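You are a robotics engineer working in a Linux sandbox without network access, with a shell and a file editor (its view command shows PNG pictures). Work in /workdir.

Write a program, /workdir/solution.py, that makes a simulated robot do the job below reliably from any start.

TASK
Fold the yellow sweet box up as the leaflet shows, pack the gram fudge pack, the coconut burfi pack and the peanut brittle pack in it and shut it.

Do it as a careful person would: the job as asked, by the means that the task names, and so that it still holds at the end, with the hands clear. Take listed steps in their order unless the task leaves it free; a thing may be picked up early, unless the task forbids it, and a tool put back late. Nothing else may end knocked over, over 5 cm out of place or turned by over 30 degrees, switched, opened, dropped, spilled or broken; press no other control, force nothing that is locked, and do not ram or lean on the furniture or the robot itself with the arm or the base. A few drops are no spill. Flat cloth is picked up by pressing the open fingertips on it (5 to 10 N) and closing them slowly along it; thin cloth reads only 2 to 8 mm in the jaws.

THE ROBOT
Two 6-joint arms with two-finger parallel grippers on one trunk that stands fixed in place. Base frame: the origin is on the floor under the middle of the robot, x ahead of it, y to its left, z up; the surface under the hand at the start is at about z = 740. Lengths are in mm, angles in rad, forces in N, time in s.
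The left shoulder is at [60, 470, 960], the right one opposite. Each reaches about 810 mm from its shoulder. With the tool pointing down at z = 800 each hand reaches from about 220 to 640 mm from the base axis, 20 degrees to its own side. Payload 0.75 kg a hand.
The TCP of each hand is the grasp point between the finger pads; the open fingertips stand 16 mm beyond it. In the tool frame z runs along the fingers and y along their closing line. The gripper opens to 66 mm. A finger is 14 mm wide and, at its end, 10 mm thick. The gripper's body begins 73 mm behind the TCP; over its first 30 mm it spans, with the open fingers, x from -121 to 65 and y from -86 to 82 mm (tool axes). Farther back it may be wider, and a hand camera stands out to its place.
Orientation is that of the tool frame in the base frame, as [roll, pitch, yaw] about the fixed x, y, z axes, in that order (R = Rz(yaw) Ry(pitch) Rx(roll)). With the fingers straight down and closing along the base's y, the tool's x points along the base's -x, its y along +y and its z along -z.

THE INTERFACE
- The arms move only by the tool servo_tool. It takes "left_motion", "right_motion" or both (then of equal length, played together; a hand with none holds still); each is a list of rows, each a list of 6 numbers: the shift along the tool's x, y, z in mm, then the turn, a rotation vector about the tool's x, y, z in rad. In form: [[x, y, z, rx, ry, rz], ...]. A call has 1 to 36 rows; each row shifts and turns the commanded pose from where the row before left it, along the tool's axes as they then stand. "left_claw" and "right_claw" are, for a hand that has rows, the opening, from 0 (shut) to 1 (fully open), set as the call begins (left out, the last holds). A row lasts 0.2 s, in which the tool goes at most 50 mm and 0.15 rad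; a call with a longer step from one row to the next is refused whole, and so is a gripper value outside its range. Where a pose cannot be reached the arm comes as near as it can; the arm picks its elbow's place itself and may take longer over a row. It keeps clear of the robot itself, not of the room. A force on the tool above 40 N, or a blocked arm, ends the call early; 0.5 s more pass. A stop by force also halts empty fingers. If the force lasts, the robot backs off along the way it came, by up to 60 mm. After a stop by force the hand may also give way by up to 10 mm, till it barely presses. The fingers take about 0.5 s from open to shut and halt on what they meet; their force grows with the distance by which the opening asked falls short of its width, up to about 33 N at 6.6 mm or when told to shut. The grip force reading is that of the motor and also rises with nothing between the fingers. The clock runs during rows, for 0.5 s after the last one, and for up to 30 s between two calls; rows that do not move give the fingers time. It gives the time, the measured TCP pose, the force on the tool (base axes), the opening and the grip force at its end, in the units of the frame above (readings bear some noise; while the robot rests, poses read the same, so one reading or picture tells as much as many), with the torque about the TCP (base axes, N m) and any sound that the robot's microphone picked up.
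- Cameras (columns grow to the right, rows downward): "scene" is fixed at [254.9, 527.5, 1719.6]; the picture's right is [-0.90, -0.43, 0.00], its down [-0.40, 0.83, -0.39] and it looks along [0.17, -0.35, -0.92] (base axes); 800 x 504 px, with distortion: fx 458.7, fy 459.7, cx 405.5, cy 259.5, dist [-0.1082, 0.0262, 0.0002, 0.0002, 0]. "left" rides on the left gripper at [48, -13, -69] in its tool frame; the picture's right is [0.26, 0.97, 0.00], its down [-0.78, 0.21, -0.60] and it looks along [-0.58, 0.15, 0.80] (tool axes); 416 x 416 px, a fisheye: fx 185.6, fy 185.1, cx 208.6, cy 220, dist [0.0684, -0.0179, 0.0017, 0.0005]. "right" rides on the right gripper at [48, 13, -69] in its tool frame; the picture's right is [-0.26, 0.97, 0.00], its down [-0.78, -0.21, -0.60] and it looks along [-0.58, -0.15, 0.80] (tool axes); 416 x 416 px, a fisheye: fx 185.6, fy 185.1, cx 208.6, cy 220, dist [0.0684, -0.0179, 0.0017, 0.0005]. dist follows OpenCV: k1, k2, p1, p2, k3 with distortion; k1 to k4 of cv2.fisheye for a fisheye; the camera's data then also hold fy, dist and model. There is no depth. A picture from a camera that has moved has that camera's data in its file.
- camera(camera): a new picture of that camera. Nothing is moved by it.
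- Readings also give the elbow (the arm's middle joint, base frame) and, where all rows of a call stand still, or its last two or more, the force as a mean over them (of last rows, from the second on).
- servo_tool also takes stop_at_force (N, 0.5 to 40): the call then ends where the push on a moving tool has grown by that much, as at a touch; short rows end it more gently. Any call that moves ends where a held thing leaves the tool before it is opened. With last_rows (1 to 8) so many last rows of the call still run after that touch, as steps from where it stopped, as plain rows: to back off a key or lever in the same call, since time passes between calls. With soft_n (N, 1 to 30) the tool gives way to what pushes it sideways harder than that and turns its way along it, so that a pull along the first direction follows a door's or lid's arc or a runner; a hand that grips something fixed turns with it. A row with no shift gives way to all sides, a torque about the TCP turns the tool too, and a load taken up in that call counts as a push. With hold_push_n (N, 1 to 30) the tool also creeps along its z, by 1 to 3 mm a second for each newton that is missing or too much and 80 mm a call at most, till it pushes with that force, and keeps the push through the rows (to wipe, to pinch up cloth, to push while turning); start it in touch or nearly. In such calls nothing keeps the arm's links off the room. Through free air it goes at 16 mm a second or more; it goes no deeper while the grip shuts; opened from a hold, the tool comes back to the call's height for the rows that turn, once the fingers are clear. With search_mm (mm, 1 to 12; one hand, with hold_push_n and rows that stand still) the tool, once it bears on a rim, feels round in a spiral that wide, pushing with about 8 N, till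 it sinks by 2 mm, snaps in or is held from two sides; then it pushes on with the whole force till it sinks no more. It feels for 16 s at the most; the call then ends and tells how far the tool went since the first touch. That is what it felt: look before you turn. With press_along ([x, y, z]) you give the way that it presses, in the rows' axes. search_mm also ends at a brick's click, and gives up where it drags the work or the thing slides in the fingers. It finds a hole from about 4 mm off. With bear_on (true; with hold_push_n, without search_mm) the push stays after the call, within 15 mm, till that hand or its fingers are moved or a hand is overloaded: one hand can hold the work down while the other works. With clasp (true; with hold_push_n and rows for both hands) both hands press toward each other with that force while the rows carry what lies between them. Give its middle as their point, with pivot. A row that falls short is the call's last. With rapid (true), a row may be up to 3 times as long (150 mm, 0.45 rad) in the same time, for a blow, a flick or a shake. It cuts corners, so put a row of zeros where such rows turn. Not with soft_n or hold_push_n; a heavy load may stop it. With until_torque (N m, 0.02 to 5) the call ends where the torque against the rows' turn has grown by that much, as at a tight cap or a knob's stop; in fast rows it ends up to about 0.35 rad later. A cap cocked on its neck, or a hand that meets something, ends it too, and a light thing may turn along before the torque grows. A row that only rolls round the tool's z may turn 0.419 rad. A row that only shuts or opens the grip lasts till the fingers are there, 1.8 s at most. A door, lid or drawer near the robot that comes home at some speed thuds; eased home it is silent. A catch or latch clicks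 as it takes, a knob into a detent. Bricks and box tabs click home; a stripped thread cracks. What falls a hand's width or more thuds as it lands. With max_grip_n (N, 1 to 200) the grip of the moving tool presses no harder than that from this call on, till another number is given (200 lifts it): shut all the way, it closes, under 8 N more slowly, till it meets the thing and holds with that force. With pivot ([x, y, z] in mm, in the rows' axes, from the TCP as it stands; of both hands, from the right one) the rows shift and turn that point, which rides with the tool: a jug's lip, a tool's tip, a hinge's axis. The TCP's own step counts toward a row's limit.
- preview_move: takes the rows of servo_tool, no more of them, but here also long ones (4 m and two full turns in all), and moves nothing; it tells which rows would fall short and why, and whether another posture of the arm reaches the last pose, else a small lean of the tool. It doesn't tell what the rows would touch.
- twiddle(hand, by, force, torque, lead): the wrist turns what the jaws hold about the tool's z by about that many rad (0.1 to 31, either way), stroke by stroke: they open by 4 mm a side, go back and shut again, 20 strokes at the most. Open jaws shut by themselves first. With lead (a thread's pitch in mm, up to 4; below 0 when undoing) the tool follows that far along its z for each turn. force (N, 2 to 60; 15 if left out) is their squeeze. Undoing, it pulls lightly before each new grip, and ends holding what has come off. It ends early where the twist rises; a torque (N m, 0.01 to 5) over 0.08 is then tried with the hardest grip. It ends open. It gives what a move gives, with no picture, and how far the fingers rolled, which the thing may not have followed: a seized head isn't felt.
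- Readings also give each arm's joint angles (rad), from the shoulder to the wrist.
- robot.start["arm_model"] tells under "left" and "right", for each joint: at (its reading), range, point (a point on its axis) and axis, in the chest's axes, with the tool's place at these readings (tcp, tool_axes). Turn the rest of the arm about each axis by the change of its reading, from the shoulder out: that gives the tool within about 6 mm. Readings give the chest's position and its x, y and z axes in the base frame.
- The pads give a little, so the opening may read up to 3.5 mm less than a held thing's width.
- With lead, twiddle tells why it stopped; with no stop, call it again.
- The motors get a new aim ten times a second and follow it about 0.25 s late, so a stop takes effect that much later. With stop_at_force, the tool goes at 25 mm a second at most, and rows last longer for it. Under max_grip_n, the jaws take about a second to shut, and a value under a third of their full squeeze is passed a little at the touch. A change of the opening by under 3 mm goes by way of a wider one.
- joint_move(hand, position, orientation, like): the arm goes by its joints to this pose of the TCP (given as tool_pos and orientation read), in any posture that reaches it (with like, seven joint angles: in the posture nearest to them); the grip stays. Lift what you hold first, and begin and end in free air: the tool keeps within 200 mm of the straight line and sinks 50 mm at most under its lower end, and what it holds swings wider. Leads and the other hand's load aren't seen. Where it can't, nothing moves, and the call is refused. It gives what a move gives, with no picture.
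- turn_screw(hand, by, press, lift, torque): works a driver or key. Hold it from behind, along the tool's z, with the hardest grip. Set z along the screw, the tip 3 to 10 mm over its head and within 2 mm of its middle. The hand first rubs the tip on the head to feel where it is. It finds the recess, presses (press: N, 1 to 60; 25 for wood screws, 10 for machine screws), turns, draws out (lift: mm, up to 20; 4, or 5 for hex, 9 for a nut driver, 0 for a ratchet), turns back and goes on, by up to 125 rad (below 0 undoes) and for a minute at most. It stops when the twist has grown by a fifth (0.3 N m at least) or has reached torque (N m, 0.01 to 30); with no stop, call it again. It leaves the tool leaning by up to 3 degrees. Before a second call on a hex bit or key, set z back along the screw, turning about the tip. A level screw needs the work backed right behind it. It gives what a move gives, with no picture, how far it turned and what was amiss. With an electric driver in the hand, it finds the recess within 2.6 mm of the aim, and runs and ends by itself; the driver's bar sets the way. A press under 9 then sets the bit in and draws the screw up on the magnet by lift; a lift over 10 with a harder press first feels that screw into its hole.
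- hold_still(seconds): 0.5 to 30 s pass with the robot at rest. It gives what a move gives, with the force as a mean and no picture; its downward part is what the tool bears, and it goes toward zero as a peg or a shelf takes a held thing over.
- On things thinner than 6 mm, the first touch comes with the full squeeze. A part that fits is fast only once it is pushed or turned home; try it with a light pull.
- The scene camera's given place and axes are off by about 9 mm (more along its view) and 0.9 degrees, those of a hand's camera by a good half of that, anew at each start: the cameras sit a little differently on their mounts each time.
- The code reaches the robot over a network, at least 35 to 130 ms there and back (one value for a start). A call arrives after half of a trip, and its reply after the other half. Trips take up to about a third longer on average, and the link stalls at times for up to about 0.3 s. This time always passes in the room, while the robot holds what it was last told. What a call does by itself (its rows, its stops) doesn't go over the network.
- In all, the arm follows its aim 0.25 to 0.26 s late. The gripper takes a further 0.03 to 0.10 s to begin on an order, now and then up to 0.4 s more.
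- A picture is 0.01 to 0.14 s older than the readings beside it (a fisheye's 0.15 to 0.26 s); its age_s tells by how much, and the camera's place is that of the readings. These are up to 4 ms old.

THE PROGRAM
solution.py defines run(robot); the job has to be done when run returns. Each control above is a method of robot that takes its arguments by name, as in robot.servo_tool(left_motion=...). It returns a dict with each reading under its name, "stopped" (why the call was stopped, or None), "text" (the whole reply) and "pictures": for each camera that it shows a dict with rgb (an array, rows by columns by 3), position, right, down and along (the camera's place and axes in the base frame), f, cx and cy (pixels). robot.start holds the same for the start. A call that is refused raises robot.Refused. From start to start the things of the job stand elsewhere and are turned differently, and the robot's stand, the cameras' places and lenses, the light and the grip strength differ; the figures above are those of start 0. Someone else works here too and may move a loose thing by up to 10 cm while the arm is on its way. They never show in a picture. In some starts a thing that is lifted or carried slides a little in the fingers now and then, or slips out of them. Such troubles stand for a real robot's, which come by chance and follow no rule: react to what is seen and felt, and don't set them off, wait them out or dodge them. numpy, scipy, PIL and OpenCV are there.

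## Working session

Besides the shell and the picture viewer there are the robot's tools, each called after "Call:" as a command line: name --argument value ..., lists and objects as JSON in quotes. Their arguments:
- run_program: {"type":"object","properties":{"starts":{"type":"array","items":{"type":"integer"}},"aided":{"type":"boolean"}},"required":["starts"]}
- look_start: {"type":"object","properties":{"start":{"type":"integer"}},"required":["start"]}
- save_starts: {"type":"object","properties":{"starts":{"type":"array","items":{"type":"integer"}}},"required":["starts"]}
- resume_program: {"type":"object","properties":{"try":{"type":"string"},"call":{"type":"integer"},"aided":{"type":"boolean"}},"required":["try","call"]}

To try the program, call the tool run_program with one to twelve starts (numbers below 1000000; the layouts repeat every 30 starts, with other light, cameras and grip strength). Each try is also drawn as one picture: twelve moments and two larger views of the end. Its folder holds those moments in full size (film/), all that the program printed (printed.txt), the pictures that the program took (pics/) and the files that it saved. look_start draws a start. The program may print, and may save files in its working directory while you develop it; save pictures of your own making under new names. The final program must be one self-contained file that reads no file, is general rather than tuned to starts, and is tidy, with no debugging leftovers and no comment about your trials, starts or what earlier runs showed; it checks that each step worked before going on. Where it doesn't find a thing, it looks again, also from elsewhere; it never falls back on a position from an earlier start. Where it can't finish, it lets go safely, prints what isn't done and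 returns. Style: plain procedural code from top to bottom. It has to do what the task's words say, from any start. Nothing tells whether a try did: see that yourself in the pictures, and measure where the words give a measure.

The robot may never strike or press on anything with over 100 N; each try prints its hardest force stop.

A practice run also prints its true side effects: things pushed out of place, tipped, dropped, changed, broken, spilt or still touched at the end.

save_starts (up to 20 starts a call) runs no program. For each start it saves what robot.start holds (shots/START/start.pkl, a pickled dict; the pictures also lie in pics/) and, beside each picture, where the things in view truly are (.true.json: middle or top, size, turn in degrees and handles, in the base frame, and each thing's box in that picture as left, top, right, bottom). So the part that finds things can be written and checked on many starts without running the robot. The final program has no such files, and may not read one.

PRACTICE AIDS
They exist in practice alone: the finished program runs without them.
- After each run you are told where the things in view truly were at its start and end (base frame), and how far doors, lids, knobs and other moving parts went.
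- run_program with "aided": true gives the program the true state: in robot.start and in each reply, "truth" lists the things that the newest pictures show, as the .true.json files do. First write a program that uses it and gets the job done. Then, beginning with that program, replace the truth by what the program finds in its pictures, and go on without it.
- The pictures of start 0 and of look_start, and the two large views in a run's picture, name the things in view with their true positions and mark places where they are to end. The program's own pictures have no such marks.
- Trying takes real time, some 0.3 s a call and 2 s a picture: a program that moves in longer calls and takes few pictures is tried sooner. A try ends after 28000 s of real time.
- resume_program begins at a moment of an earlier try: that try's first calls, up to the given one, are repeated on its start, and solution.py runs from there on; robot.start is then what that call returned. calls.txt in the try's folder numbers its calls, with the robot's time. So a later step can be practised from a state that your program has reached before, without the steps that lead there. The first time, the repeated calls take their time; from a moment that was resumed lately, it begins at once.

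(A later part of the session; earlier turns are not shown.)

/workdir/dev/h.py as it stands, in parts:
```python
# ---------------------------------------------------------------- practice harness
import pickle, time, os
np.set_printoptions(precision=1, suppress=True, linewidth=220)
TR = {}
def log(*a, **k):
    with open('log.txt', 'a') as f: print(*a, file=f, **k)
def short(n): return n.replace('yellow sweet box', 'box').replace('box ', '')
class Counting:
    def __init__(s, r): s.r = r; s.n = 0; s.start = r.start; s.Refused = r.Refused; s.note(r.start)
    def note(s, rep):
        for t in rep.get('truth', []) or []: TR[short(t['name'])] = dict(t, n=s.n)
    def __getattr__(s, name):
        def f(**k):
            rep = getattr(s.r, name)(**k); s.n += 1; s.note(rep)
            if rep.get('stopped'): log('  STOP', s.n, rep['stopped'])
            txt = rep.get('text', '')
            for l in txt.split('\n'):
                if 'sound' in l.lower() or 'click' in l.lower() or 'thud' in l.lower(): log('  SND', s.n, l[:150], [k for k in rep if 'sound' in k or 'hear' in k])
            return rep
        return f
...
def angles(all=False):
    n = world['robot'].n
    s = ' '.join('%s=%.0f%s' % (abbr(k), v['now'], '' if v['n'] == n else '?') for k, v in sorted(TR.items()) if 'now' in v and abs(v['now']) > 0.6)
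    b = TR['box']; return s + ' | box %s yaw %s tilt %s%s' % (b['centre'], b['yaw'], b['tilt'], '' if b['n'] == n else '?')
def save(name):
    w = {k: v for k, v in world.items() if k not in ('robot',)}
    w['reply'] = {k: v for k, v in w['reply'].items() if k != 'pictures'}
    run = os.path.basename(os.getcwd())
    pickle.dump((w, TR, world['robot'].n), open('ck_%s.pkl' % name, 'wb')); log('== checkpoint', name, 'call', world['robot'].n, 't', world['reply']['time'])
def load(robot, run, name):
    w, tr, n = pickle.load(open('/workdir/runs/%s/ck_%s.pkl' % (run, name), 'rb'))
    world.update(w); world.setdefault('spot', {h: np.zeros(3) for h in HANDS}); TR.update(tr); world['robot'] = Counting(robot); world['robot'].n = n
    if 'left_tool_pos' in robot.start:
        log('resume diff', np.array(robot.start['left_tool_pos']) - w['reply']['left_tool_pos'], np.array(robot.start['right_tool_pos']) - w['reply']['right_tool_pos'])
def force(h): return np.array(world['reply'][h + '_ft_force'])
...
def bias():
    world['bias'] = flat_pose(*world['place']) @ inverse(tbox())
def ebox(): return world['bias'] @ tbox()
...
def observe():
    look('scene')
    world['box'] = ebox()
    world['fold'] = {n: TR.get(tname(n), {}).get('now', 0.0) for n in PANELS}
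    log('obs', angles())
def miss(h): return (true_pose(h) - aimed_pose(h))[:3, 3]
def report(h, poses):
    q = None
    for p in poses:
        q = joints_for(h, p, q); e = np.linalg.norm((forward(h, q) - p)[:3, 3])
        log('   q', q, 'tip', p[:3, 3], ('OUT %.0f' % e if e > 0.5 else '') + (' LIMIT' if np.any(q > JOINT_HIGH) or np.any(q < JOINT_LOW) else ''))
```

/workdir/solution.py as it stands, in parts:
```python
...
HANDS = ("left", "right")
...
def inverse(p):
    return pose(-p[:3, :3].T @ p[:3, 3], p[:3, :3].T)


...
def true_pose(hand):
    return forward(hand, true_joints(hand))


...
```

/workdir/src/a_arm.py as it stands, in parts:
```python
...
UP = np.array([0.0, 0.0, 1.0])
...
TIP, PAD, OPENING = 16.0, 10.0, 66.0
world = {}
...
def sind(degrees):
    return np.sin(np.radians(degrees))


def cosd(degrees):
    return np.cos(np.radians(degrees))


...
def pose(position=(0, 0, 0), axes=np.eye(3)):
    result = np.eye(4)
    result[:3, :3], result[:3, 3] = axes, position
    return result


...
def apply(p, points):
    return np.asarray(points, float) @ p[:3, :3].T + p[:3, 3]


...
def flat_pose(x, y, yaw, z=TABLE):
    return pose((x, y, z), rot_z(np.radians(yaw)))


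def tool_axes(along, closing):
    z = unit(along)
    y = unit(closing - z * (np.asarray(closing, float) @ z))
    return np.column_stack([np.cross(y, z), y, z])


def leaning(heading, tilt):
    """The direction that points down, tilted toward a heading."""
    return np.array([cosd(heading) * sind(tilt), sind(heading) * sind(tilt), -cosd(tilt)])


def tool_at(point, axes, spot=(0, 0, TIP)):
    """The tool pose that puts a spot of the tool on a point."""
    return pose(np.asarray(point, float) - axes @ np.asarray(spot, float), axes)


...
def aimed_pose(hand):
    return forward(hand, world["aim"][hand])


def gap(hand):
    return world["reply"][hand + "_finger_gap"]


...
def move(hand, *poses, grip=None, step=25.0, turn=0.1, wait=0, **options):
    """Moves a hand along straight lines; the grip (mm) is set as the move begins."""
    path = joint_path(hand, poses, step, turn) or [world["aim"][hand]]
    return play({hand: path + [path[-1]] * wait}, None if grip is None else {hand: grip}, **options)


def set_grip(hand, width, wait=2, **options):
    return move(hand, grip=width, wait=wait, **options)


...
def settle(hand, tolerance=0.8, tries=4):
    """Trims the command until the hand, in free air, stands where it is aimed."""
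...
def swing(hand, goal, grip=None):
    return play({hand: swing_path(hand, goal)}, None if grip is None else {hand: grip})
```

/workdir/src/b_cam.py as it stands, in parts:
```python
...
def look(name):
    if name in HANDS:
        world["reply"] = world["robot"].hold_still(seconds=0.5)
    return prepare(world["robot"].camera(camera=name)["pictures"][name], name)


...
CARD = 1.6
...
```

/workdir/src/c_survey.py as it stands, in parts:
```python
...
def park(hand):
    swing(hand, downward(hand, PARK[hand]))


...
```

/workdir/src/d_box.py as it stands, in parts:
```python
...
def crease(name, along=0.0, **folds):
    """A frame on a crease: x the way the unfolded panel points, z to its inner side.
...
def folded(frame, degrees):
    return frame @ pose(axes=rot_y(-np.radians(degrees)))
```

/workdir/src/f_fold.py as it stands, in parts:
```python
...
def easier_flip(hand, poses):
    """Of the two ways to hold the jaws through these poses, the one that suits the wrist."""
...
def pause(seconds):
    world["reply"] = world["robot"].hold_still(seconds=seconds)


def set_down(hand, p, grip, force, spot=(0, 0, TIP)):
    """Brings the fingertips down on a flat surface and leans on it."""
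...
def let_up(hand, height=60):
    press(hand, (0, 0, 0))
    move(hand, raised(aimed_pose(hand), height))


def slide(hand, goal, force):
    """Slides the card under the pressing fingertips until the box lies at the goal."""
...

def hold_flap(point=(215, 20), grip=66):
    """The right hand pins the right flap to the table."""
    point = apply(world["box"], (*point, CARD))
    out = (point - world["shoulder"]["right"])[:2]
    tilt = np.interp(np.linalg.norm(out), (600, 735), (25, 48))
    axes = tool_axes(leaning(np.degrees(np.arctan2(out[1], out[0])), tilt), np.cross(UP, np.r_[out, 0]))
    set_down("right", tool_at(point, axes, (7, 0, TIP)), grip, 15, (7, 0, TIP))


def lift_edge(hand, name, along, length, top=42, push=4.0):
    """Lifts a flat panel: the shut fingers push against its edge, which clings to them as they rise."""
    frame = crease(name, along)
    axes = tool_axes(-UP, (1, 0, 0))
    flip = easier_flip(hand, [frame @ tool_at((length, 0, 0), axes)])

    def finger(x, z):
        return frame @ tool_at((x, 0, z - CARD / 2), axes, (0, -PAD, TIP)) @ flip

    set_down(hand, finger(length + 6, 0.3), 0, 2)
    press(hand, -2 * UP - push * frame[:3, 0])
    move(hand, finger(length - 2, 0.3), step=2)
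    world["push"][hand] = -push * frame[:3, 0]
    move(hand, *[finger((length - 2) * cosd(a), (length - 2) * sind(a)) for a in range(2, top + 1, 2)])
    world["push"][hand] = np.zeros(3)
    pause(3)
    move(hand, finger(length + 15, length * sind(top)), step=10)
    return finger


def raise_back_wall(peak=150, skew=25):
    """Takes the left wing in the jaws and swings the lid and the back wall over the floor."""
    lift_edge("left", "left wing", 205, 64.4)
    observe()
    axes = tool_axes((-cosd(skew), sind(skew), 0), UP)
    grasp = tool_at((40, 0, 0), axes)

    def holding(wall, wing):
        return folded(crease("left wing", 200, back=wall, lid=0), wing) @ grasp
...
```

View /workdir/tmp/m.png

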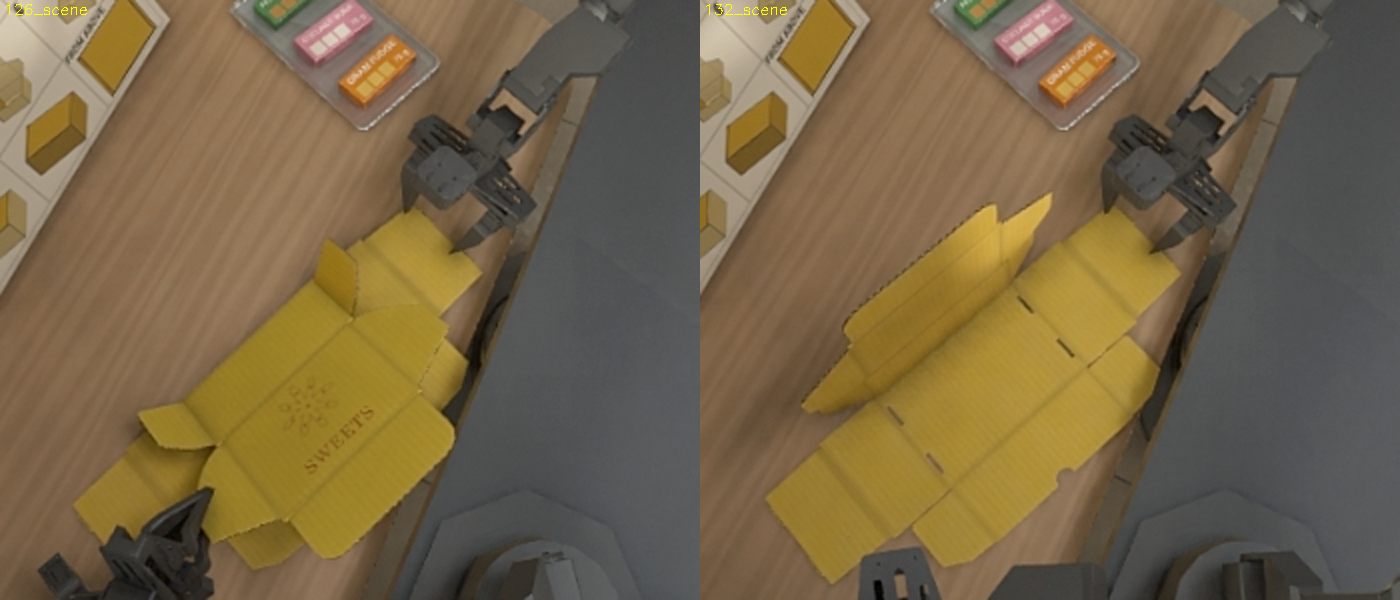

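```bash
cd /workdir
python3 - <<'E'
s=open('src/f_fold.py').read()
a=s.index("def hold_flap("); b=s.index("def lift_edge(")
s=s[:a]+'''def pin(hand, point, turn=0.0, grip=OPENING):
    """Pins the card to the table with both fingertips; the slant of the hand lets both bear."""
    point = apply(world["box"], (*point, CARD))
    out = (point - world["shoulder"][hand])[:2]
    heading = np.degrees(np.arctan2(out[1], out[0])) + turn
    tilt = np.interp(np.linalg.norm(out), (620, 735), (30, 48))
    axes = tool_axes(leaning(heading, tilt), leaning(heading + 90, 90))
    set_down(hand, tool_at(point, axes, (7, 0, TIP)), grip, 15, (7, 0, TIP))


'''+s[b:]
a=s.index("def raise_back_wall(")
s=s[:a]+'''def wing_grasp(wall, lid=0.0, wing=0.0):
    return folded(crease("left wing", 203, back=wall, lid=lid), wing) @ tool_at((38, 0, 0), tool_axes((-1, 0, 0), UP))


def raise_back_wall():
    """Takes the left wing in the jaws and swings the lid and the back wall up."""
    lift_edge("left", "left wing", 205, 64.4)
    observe()
    path = [wing_grasp(a, 0, np.interp(a, (0, 10, 45), (45, 45, 0))) for a in range(0, 100, 3)]
    flip = easier_flip("left", path)
    path = [p @ flip for p in path]
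    report("left", path[::16])
    outward = crease("left wing")[:3, 0]
    swing("left", pose(50 * outward + 40 * UP) @ path[0], grip=46)
    move("left", pose(45 * outward) @ path[0])
    settle("left")
    move("left", path[0], step=8)
    set_grip("left", 0)
    log("shut", gap("left"), angles())
    move("left", *path, wait=10); log(miss("left"), gap("left"), angles())
    move("left", *path[:18:-2])
    set_grip("left", 40)
    move("left", aimed_pose("left") @ pose((0, 0, -60)))


def overfold_back_wall(peak):
    """Folds the back wall well over and holds it there, so that it springs back to upright."""
    wall, lid = world["fold"]["back"], world["fold"]["lid"]
    there = [wing_grasp(a, np.interp(a, (wall, peak), (lid, -30))) for a in np.linspace(wall, peak, 24)]
    back = [wing_grasp(a, np.interp(a, (90, peak), (-12, -30))) for a in np.linspace(peak, 90, 10)]
    flip = easier_flip("left", there)
    report("left", [p @ flip for p in there[::11]])
    swing("left", there[0] @ flip @ pose((0, 0, -60)), grip=46)
    settle("left")
    move("left", there[0] @ flip, step=10)
    set_grip("left", 0)
    move("left", *[p @ flip for p in there]); log(miss("left"), gap("left"), angles())
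    pause(10)
    observe()
    move("left", *[p @ flip for p in back])
    set_grip("left", 46)
    move("left", aimed_pose("left") @ pose((0, 0, -60)))


def raise_front_wall(peak):
    finger = lift_edge("left", "front", 35, 72.2)
    observe()
    now = world["fold"]["front"]

    def behind(a, radius=55):
        """The finger's lower corner touches the outside of the wall."""
        return finger(radius * cosd(a) + CARD / 2, radius * sind(a))

    move("left", finger(85, 40), finger(85, 6), step=12)
    path = [finger(72 * cosd(a), 72 * sind(a) - 16) for a in np.arange(max(now, 18), 80, 5)]
    path += [behind(a) for a in np.arange(85, peak, 5)] + [behind(peak)]
    move("left", *path, step=8); log(miss("left"), angles())
    pause(10)
    observe()
    move("left", *[behind(a) for a in np.arange(peak, 75, -10)], finger(30, 100))
'''
open('src/f_fold.py','w').write(s)
E
cat > dev/e16.py <<'E'
def run(robot):
    load(robot, '010_start0', 'cal'); look('scene'); bias(); observe()
    pin('left', (0, 30), -11); slide('left', flat_pose(335, 340, -85), 15); let_up('left'); park('left'); observe()
    pin('right', (225, 0)); observe()
    raise_back_wall(); observe()
    slide('right', flat_pose(420, 330, -95), 15); observe()
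    overfold_back_wall(150); observe()
    raise_front_wall(150); park('left'); observe()
    save('walls')
E
./b dev/e16.py
```

```text
(no output)
```

Call:
resume_program --try "010_start0" --call 46 --aided true

```text
start 0: the program ran to its end; ended at 251 s after 90 calls; force stops 4, the hardest at 53 N; side effects: none; picture: runs/027_start0/film.png
truly, at the start (base frame, mm): yellow sweet box middle [347.0, 310.0, 741.0], turned -107.0 degrees; gram fudge pack middle [419.0, -28.0, 753.0], turned -109.0 degrees; yellow sweet box inside top [351.0, 309.0, 742.0], turned -107.0 degrees; coconut burfi pack middle [489.0, -54.0, 753.0], turned -114.0 degrees; peanut brittle pack middle [559.0, -81.0, 753.0], turned -110.0 degrees; yellow sweet box back wall middle [440.0, 282.0, 741.0], turned to -0.0 degrees (shut 90.0, open 0.0); yellow sweet box front wall middle [254.0, 338.0, 741.0], turned to 0.0 degrees (shut 90.0, open 0.0); yellow sweet box left outer wall middle [385.0, 438.0, 741.0], turned to -0.0 degrees (shut 90.0, open 0.0); yellow sweet box left back ear middle [474.0, 399.0, 741.0], turned to 0.0 degrees (shut 90.0, open 0.0); yellow sweet box left front ear middle [290.0, 454.0, 741.0], turned to -0.0 degrees (shut 90.0, open 0.0); yellow sweet box left wall top middle [397.0, 476.0, 741.0], turned to 0.0 degrees (shut 90.0, open 0.0); yellow sweet box right outer wall middle [309.0, 182.0, 741.0], turned to 0.0 degrees (shut 90.0, open 0.0); yellow sweet box right back ear middle [404.0, 166.0, 741.0], turned to 0.0 degrees (shut 90.0, open 0.0); yellow sweet box right front ear middle [220.0, 221.0, 741.0], turned to -0.0 degrees (shut 90.0, open 0.0); yellow sweet box left inner wall middle [408.0, 512.0, 741.0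], turned to 0.0 degrees (shut 90.0, open 0.0); yellow sweet box lid middle [532.0, 255.0, 741.0], turned to -0.0 degrees (shut 90.0, open 0.0)
truly, at the end (base frame, mm): yellow sweet box middle [363.0, 358.0, 741.0], turned -122.0 degrees; gram fudge pack middle [419.0, -28.0, 753.0], turned -109.0 degrees; yellow sweet box inside top [366.0, 356.0, 743.0], turned -122.0 degrees; coconut burfi pack middle [489.0, -54.0, 753.0], turned -114.0 degrees; peanut brittle pack middle [559.0, -81.0, 753.0], turned -110.0 degrees; yellow sweet box right lid wing middle [467.0, 158.0, 741.0], turned to 0.0 degrees (shut 90.0, open 0.0); yellow sweet box right back ear middle [380.0, 204.0, 741.0], turned to 0.3 degrees (shut 90.0, open 0.0); small steel tray middle [489.0, -54.0, 744.0], turned -111.0 degrees; yellow sweet box right inner wall middle [251.0, 179.0, 741.0], turned to -0.0 degrees (shut 90.0, open 0.0); yellow sweet box right wall top middle [272.0, 212.0, 741.0], turned to 0.0 degrees (shut 90.0, open 0.0); yellow sweet box right outer wall middle [292.0, 245.0, 741.0], turned to 0.0 degrees (shut 90.0, open 0.0); yellow sweet box lid middle [527.0, 256.0, 741.0], turned to 0.0 degrees (shut 90.0, open 0.0); yellow sweet box tuck flap middle [606.0, 207.0, 741.0], turned to 0.0 degrees (shut 90.0, open 0.0); yellow sweet box back wall middle [446.0, 307.0, 741.0], turned to 0.0 degrees (shut 90.0, open 0.0); yellow sweet box right front ear middle [217.0, 306.0, 741.0], turned to 0.1 degrees (shut 90.0, open 0.0); yellow sweet box left lid wing middle [588.0, 353.0, 741.0], turned to 0.1 degrees (shut 90.0, open 0.0)
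truly, parts that move: yellow sweet box back wall turns from 90 (shut) to 0 (open) degrees: -0 at the start, -0.1 to -0 on the way, 0 at the end; yellow sweet box front wall turns from 90 (shut) to 0 (open) degrees: 0 at the start, 0 to 0.2 on the way, -0 at the end; yellow sweet box left outer wall turns from 90 (shut) to 0 (open) degrees: -0 at the start, -0 to 0.1 on the way, -0 at the end; yellow sweet box left back ear turns from 90 (shut) to 0 (open) degrees: 0 at the start, 0 to 0.2 on the way, 0.2 at the end; yellow sweet box left front ear turns from 90 (shut) to 0 (open) degrees: -0 at the start, -0 to 0.2 on the way, 0.2 at the end; yellow sweet box left wall top turns from 90 (shut) to 0 (open) degrees: 0 at the start, -0.1 to 0.3 on the way, 0 at the end; yellow sweet box right outer wall turns from 90 (shut) to 0 (open) degrees: 0 at the start, 0 to 0.3 on the way, 0 at the end; yellow sweet box right back ear turns from 90 (shut) to 0 (open) degrees: 0 at the start, 0 to 0.3 on the way, 0.3 at the end
```

```bash
cd /workdir; ./lastlog
```

```text
## /workdir/runs/027_start0
resume diff [-0.2  0.3  0.3] [-0.3  0.5  0.2]
obs  | box [347.0, 310.0, 741.0] yaw -107.0 tilt 0
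  STOP 57 stopped in row 3 (left hand): the force on the tool passed its limit at 40 N (the readings are from after the stop); the commanded pose is now the measured one
obs  | box [347.0, 314.0, 741.0] yaw -106.0 tilt 0
obs  | box [346.0, 314.0, 741.0] yaw -106.0 tilt 0
obs  | box [346.0, 313.0, 741.0] yaw -106.0 tilt 0
   q [-0.1  1.   1.   0.7  1.5  2.6] tip [574.4 380.9 779. ] 
   q [-0.2  1.2  1.   1.3  2.   1.6] tip [533.4 408.8 846.3] 
   q [-0.4  0.8  1.6  1.   2.   0.5] tip [427.6 438.3 882. ] 
shut 0.0  | box [346.0, 313.0, 741.0] yaw -106.0 tilt 0
  STOP 96 stopped in row 14 (left hand): the force on the tool passed its limit at 46 N (the readings are from after the stop); the commanded pose is now the measured one
[0. 0. 0.] 0.0  | box [346.0, 312.0, 741.0] yaw -107.0 tilt 0
obs  | box [365.0, 336.0, 741.0] yaw -113.0 tilt 0
obs  | box [365.0, 336.0, 741.0] yaw -113.0 tilt 0
   q [-0.2  1.7  0.2  1.4  2.1 -0.4] tip [605.7 390.2 740.8] OUT 62 LIMIT
   q [-0.2  1.2  0.9  1.2  2.1 -1.6] tip [530.1 421.7 868.2] 
   q [-0.4  0.9  1.6  0.8  2.  -3.1] tip [393.8 478.4 847. ]  LIMIT
  STOP 112 stopped in row 6 (left hand): the force on the tool passed its limit at 50 N (the readings are from after the stop); the commanded pose is now the measured one
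[0. 0. 0.] 0.0  | box [363.0, 331.0, 741.0] yaw -112.0 tilt 0
obs  | box [363.0, 331.0, 741.0] yaw -112.0 tilt 0
obs  | box [362.0, 331.0, 741.0] yaw -112.0 tilt 0
  STOP 121 stopped in row 2 (left hand): the force on the tool passed its limit at 53 N (the readings are from after the stop); the commanded pose is now the measured one
obs  | box [363.0, 358.0, 741.0] yaw -122.0 tilt 0
[ 12.3  85.5 -16.2]  | box [363.0, 358.0, 741.0] yaw -122.0 tilt 0
obs  | box [363.0, 358.0, 741.0] yaw -122.0 tilt 0
obs  | box [363.0, 358.0, 741.0] yaw -122.0 tilt 0
== checkpoint walls call 136 t 251.0
```

```bash
cd /workdir; python3 - <<'E'
h=open('dev/h.py').read()
h=h.replace("""            if rep.get('stopped'): log('  STOP', s.n, rep['stopped'])
""","""            if name == 'servo_tool' and 'box' in world: trace(s.n, k, rep)
            if rep.get('stopped'):
                log('  STOP', s.n, rep['stopped'][:90], where())
                if STRICT[0] and 'passed its limit' in rep['stopped']: raise SystemExit
""")
h=h.replace("class Counting:","""STRICT = [True]
import traceback
def where():
    return '>'.join('%s:%d' % (f.name, f.lineno) if i else f.name for i, f in enumerate(traceback.extract_stack()) if f.filename.endswith('solution.py') and f.name not in ('f', 'where', 'trace', 'play', 'run', '<module>'))
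def trace(n, k, rep):
    world['reply'] = rep
    with open('trace.txt', 'a') as f:
        for h in HANDS:
            if h + '_motion' not in k: continue
            B = ebox() if 'bias' in world and 'box' in TR else world['box']
            txt = rep['text']; short = 'SHORT' if ('fell short' in txt or 'falls short' in txt or 'not reach' in txt) else ''
            print(n, h[0], re.sub(r':\\d+', '', where()), len(k[h + '_motion']), 'tip', apply(inverse(B) @ true_pose(h), (0, 0, 16)), 'miss', (true_pose(h) - aimed_pose(h))[:3, 3] @ B[:3, :3], 'F', force(h) @ B[:3, :3], 'g', gap(h), short, angles() if 'box' in TR else '', file=f)
class Counting:""")
h=h.replace("import pickle, time, os","import pickle, time, os, re")
open('dev/h.py','w').write(h)
s=open('src/f_fold.py').read()
s=s.replace("def pin(hand, point, turn=0.0, grip=OPENING):","def pin(hand, point, force, turn=0.0, grip=OPENING):").replace("grip, 15, (7, 0, TIP))","grip, force, (7, 0, TIP))")
open('src/f_fold.py','w').write(s)
e=open('dev/e16.py').read()
e=e.replace("pin('left', (0, 30), -11); slide('left', flat_pose(335, 340, -85), 15)","pin('left', (0, 30), 8, -11); slide('left', flat_pose(335, 340, -85), 8)").replace("(225, 0))","(225, 0), 15)")
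open('dev/e16.py','w').write(e)
E
cat > tr <<'E'
#!/bin/bash
n=$(ls /workdir/runs | sort -V | tail -1 | cut -d_ -f1)
d=$(ls -d /workdir/runs/${n}_start${3:-*} | head -1)
awk -v a=$1 -v b=$2 '$1>=a && $1<=b' $d/trace.txt | sed 's/  */ /g; s/\[ /[/g; s/ \]/]/g; s/>move//; s/\.0,/,/g; s/\.0\]/]/g' | cut -c1-${4:-230}
E
chmod +x tr; ./b dev/e16.py
```

```text
(no output)
```

Call:
resume_program --try "010_start0" --call 46 --aided true

```text
start 0: the program ran to its end; ended at 133 s after 42 calls; force stops 1, the hardest at 40 N; side effects: none; picture: runs/028_start0/film.png
truly, at the start (base frame, mm): yellow sweet box middle [347.0, 310.0, 741.0], turned -107.0 degrees; gram fudge pack middle [419.0, -28.0, 753.0], turned -109.0 degrees; yellow sweet box inside top [351.0, 309.0, 742.0], turned -107.0 degrees; coconut burfi pack middle [489.0, -54.0, 753.0], turned -114.0 degrees; peanut brittle pack middle [559.0, -81.0, 753.0], turned -110.0 degrees; yellow sweet box back wall middle [440.0, 282.0, 741.0], turned to -0.0 degrees (shut 90.0, open 0.0); yellow sweet box front wall middle [254.0, 338.0, 741.0], turned to 0.0 degrees (shut 90.0, open 0.0); yellow sweet box left outer wall middle [385.0, 438.0, 741.0], turned to -0.0 degrees (shut 90.0, open 0.0); yellow sweet box left back ear middle [474.0, 399.0, 741.0], turned to 0.0 degrees (shut 90.0, open 0.0); yellow sweet box left front ear middle [290.0, 454.0, 741.0], turned to -0.0 degrees (shut 90.0, open 0.0); yellow sweet box left wall top middle [397.0, 476.0, 741.0], turned to 0.0 degrees (shut 90.0, open 0.0); yellow sweet box right outer wall middle [309.0, 182.0, 741.0], turned to 0.0 degrees (shut 90.0, open 0.0); yellow sweet box right back ear middle [404.0, 166.0, 741.0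], turned to 0.0 degrees (shut 90.0, open 0.0); yellow sweet box right front ear middle [220.0, 221.0, 741.0], turned to -0.0 degrees (shut 90.0, open 0.0); yellow sweet box left inner wall middle [408.0, 512.0, 741.0], turned to 0.0 degrees (shut 90.0, open 0.0); yellow sweet box lid middle [532.0, 255.0, 741.0], turned to -0.0 degrees (shut 90.0, open 0.0)
truly, at the end (base frame, mm): yellow sweet box middle [346.0, 331.0, 741.0], turned -107.0 degrees; gram fudge pack middle [453.0, -68.0, 753.0], turned -95.0 degrees; yellow sweet box inside top [350.0, 330.0, 743.0], turned -107.0 degrees; coconut burfi pack middle [500.0, -63.0, 753.0], turned -100.0 degrees; peanut brittle pack middle [559.0, -87.0, 753.0], turned -108.0 degrees; yellow sweet box right inner wall middle [286.0, 129.0, 741.0], turned to 0.1 degrees (shut 90.0, open 0.0); small steel tray middle [487.0, -63.0, 744.0], turned -109.0 degrees; yellow sweet box right wall top middle [297.0, 166.0, 741.0], turned to -0.1 degrees (shut 90.0, open 0.0); yellow sweet box right outer wall middle [308.0, 203.0, 741.0], turned to 0.0 degrees (shut 90.0, open 0.0); yellow sweet box right back ear middle [403.0, 187.0, 741.0], turned to 0.0 degrees (shut 90.0, open 0.0); yellow sweet box right front ear middle [219.0, 242.0, 741.0], turned to 0.0 degrees (shut 90.0, open 0.0); yellow sweet box right lid wing middle [500.0, 166.0, 741.0], turned to 0.0 degrees (shut 90.0, open 0.0); yellow sweet box back wall middle [440.0, 303.0, 741.0], turned to -0.0 degrees (shut 90.0, open 0.0); yellow sweet box front wall middle [253.0, 359.0, 741.0], turned to 0.1 degrees (shut 90.0, open 0.0); yellow sweet box lid middle [532.0, 276.0, 741.0], turned to 0.0 degrees (shut 90.0, open 0.0); yellow sweet box tuck flap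 middle [621.0, 249.0, 741.0], turned to 0.0 degrees (shut 90.0, open 0.0)
truly, parts that move: yellow sweet box back wall turns from 90 (shut) to 0 (open) degrees: -0 at the start, -0 to -0 on the way, -0 at the end; yellow sweet box front wall turns from 90 (shut) to 0 (open) degrees: 0 at the start, 0 to 0.1 on the way, 0.1 at the end; yellow sweet box left outer wall turns from 90 (shut) to 0 (open) degrees: -0 at the start, -0 to -0 on the way, 0 at the end; yellow sweet box left back ear turns from 90 (shut) to 0 (open) degrees: 0 at the start, 0 to 0 on the way, 0 at the end; yellow sweet box left front ear turns from 90 (shut) to 0 (open) degrees: -0 at the start, -0 to 0.1 on the way, 0.1 at the end; yellow sweet box left wall top turns from 90 (shut) to 0 (open) degrees: 0 at the start, 0 to 0 on the way, -0 at the end; yellow sweet box right outer wall turns from 90 (shut) to 0 (open) degrees: 0 at the start, 0 to 0.1 on the way, 0 at the end; yellow sweet box right back ear turns from 90 (shut) to 0 (open) degrees: 0 at the start, 0 to 0 on the way, 0 at the end
```

```bash
cd /workdir; ./lastlog; ./tr 50 90
```

```text
## /workdir/runs/028_start0
resume diff [-0.2  0.3  0.3] [-0.3  0.5  0.2]
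obs  | box [347.0, 310.0, 741.0] yaw -107.0 tilt 0
obs  | box [346.0, 332.0, 741.0] yaw -107.0 tilt 0
obs  | box [346.0, 332.0, 741.0] yaw -107.0 tilt 0
obs  | box [346.0, 331.0, 741.0] yaw -107.0 tilt 0
   q [-0.1  1.1  1.   0.7  1.5  2.5] tip [575.4 394.9 779. ] 
   q [-0.3  1.2  1.   1.2  2.   1.6] tip [534.9 423.5 846.3] 
   q [-0.4  0.9  1.6  1.   2.   0.5] tip [429.6 454.9 882. ] 
  STOP 88 stopped in row 4 (left hand): the force on the tool passed its limit at 40 N (the readings raise_back_wall:754>swing:318
50 l pin>set_down 3 tip [4.4 32.2 9.] miss [2.1 -3.2 -2.] F [-0.2 -6.1 5.1] g 66.2 | box [347, 310, 741] yaw -107.0 tilt 0
51 l pin>set_down>settle 1 tip [2.5 36.9 12.4] miss [0.2 1.2 1.2] F [-1. 1. -4.9] g 66.2 | box [347, 310, 741] yaw -107.0 tilt 0
52 l pin>set_down>settle 1 tip [1.1 36. 10.6] miss [-1.2 0.4 -0.4] F [0.1 -6.3 4.] g 66.2 | box [347, 310, 741] yaw -107.0 tilt 0
53 l pin>set_down>settle 1 tip [2.4 35.6 12.3] miss [0.1 0. 1.2] F [-0.2 3.4 -7.1] g 66.2 | box [347, 310, 741] yaw -107.0 tilt 0
54 l pin>set_down>settle 1 tip [3.5 36.1 12.5] miss [1.1 0.5 1.3] F [1.3 1.3 3.7] g 66.2 | box [347, 310, 741] yaw -107.0 tilt 0
55 l pin>set_down 2 tip [2.7 36.1 6.4] miss [0.4 0.5 1.3] F [-0.9 -6. 6.2] g 66.2 | box [347, 310, 741] yaw -107.0 tilt 0
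56 l pin>set_down>press 4 tip [2.9 36.2 5.9] miss [0.5 0.6 0.8] F [1. 2.4 11.5] g 66.2 | box [347, 310, 741] yaw -107.0 tilt 0
57 l slide>press 2 tip [2.2 36. 5.5] miss [-0.9 0.2 0.5] F [9.9 1.5 16.8] g 66.2 | box [347, 311, 741] yaw -107.0 tilt 0
58 l slide 10 tip [-6.6 26.5 6.2] miss [5.3 5. 1.3] F [3.1 7.6 -0.7] g 65.6 | box [347, 333, 741] yaw -107.0 tilt 0
59 l slide>press 2 tip [-3.4 27.9 7.1] miss [9.7 5.7 2.1] F [-0.4 0.6 -0.5] g 66.0 | box [346, 332, 741] yaw -107.0 tilt 0
60 l let_up>press 4 tip [-0.7 33.5 10.1] miss [12.2 11. 4.9] F [1.7 0.8 -4.3] g 66.0 | box [346, 332, 741] yaw -107.0 tilt 0
61 l let_up 3 tip [-1.2 31.7 59.9] miss [11.8 9.2 -5.3] F [-1.8 3.3 -2.8] g 66.0 | box [346, 332, 741] yaw -107.0 tilt 0
62 l park>swing 36 tip [-21.2 49.2 73.1] miss [244.7 219.2 -153.5] F [-0.8 4.7 -4.] g 66.0 | box [346, 332, 741] yaw -107.0 tilt 0
63 l park>swing 6 tip [-21.2 49.3 73.2] miss [244.6 219.2 -153.4] F [-0.5 4.8 -5.6] g 66.0 | box [346, 332, 741] yaw -107.0 tilt 0
65 r pin>set_down>swing 12 tip [220.4 0.4 70.9] miss [1.3 -0. 5.7] F [14.4 -1. 2.9] g 65.7 | box [346, 332, 741] yaw -107.0 tilt 0
66 r pin>set_down 3 tip [219.3 -1.3 17.2] miss [0.2 -1.7 6.] F [14.8 -0.3 4.1] g 65.7 | box [346, 332, 741] yaw -107.0 tilt 0
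67 r pin>set_down>settle 1 tip [215.5 0.2 13.8] miss [-3.3 -0.2 2.4] F [-4.9 0.7 2.8] g 65.7 | box [346, 332, 741] yaw -107.0 tilt 0
68 r pin>set_down>settle 1 tip [218.7 1.2 9.5] miss [-0.3 0.8 -1.8] F [5.9 0.3 2.9] g 65.7 | box [346, 332, 741] yaw -107.0 tilt 0
69 r pin>set_down>settle 1 tip [220.9 0.4 7.8] miss [1.7 -0.1 -3.3] F [-5.2 1.6 -3.9] g 65.7 | box [346, 332, 741] yaw -107.0 tilt 0
70 r pin>set_down>settle 1 tip [219.9 0.4 8.7] miss [0.8 0.1 -2.4] F [-7.2 -0.5 -5.7] g 65.7 | box [346, 332, 741] yaw -107.0 tilt 0
71 r pin>set_down 2 tip [216.9 1.7 9.5] miss [-2. 1.4 4.2] F [6.7 -0.1 4.1] g 65.7 | box [346, 332, 741] yaw -107.0 tilt 0
72 r pin>set_down>press 5 tip [219.3 2.4 6.] miss [0.3 2. 0.7] F [-5.8 0.9 5.5] g 65.7 | box [346, 332, 741] yaw -107.0 tilt 0
74 l raise_back_wall>lift_edge>set_down>swing 14 tip [347.3 198.4 28.8] miss [514. -14.8 -34.4] F [-12.6 -11.1 7.5] g 0.0 | box [347, 332, 741] yaw -107.0 tilt 0
75 l raise_back_wall>lift_edge>set_down 3 tip [357.2 215.2 28.7] miss [523.6 1.5 19.2] F [-11.3 -13.7 21.4] g 0.0 | box [347, 332, 741] yaw -107.0 tilt 0
76 l raise_back_wall>lift_edge>set_down>settle 1 tip [323.8 206.7 29.] miss [492.3 -7.4 19.6] F [10.7 9.3 4.7] g 0.0 | box [346, 331, 741] yaw -107.0 tilt 0
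77 l raise_back_wall>lift_edge>set_down>settle 1 tip [322.9 206. 28.8] miss [491.4 -8.1 19.4] F [12.3 9.7 3.3] g 0.0 | box [346, 331, 741] yaw -107.0 tilt 0
78 l raise_back_wall>lift_edge>set_down>settle 1 tip [322.7 206. 28.8] miss [491.3 -8.1 19.4] F [11.7 8.8 3.3] g 0.0 | box [346, 331, 741] yaw -107.0 tilt 0
79 l raise_back_wall>lift_edge>set_down>settle 1 tip [322.6 205.9 28.8] miss [491.2 -8.2 19.4] F [10.5 9.4 4.] g 0.0 | box [346, 331, 741] yaw -107.0 tilt 0
80 l raise_back_wall>lift_edge>set_down 2 tip [322. 222.6 28.7] miss [490.6 8.5 25.3] F [-9.6 -13.2 16.2] g 0.0 | box [346, 331, 741] yaw -107.0 tilt 0
81 l raise_back_wall>lift_edge>set_down>press 2 tip [322.6 223.7 28.5] miss [491.3 9.6 25.1] F [-10.3 -14. 17.5] g 0.0 | box [346, 331, 741] yaw -107.0 tilt 0
82 l raise_back_wall>lift_edge>press 3 tip [336.5 216.7 28.3] miss [504.8 2.9 25.1] F [-15.4 -10.2 22.9] g 0.0 | box [346, 331, 741] yaw -107.0 tilt 0
83 l raise_back_wall>lift_edge 4 tip [336.6 216.7 28.3] miss [496.9 2.9 25.1] F [-15.2 -9.1 23.] g 0.0 | box [346, 331, 741] yaw -107.0 tilt 0
84 l raise_back_wall>lift_edge 21 tip [336.6 216.6 28.2] miss [480.9 2.8 -16.5] F [-4.8 1.1 22.9] g 0.0 | box [346, 331, 741] yaw -107.0 tilt 0
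86 l raise_back_wall>lift_edge 5 tip [322.3 239.5 28.7] miss [500.1 25.3 -17.5] F [-3.5 -9.5 16.6] g 0.0 | box [346, 331, 741] yaw -107.0 tilt 0
88 l raise_back_wall>swing 26 tip [338.8 258.2 37.3] miss [513.5 45.9 -28.7] F [13.8 14.1 1.5] g 48.5 | box [346, 331, 741] yaw -107.0 tilt 0
```

```bash
cd /workdir; ls; wc -l src/* dev/*.py
```

```text
b
ck
dev
lastlog
pics
runs
shots
solution.py
src
start0
tmp
tr
  318 src/a_arm.py
  232 src/b_cam.py
   62 src/c_survey.py
   51 src/d_box.py
  137 src/f_fold.py
   15 dev/e1.py
   19 dev/e10.py
   32 dev/e11.py
   24 dev/e12.py
   23 dev/e13.py
   26 dev/e14.py
   37 dev/e15.py
    9 dev/e16.py
   18 dev/e2.py
   23 dev/e3.py
   24 dev/e4.py
   25 dev/e5.py
   21 dev/e6.py
   14 dev/e7.py
    7 dev/e8.py
   27 dev/e9.py
   84 dev/h.py
   96 dev/lib0.py
   23 dev/lib1.py
   15 dev/mont.py
   44 dev/p0.py
   94 dev/vis0.py
 1500 total
```

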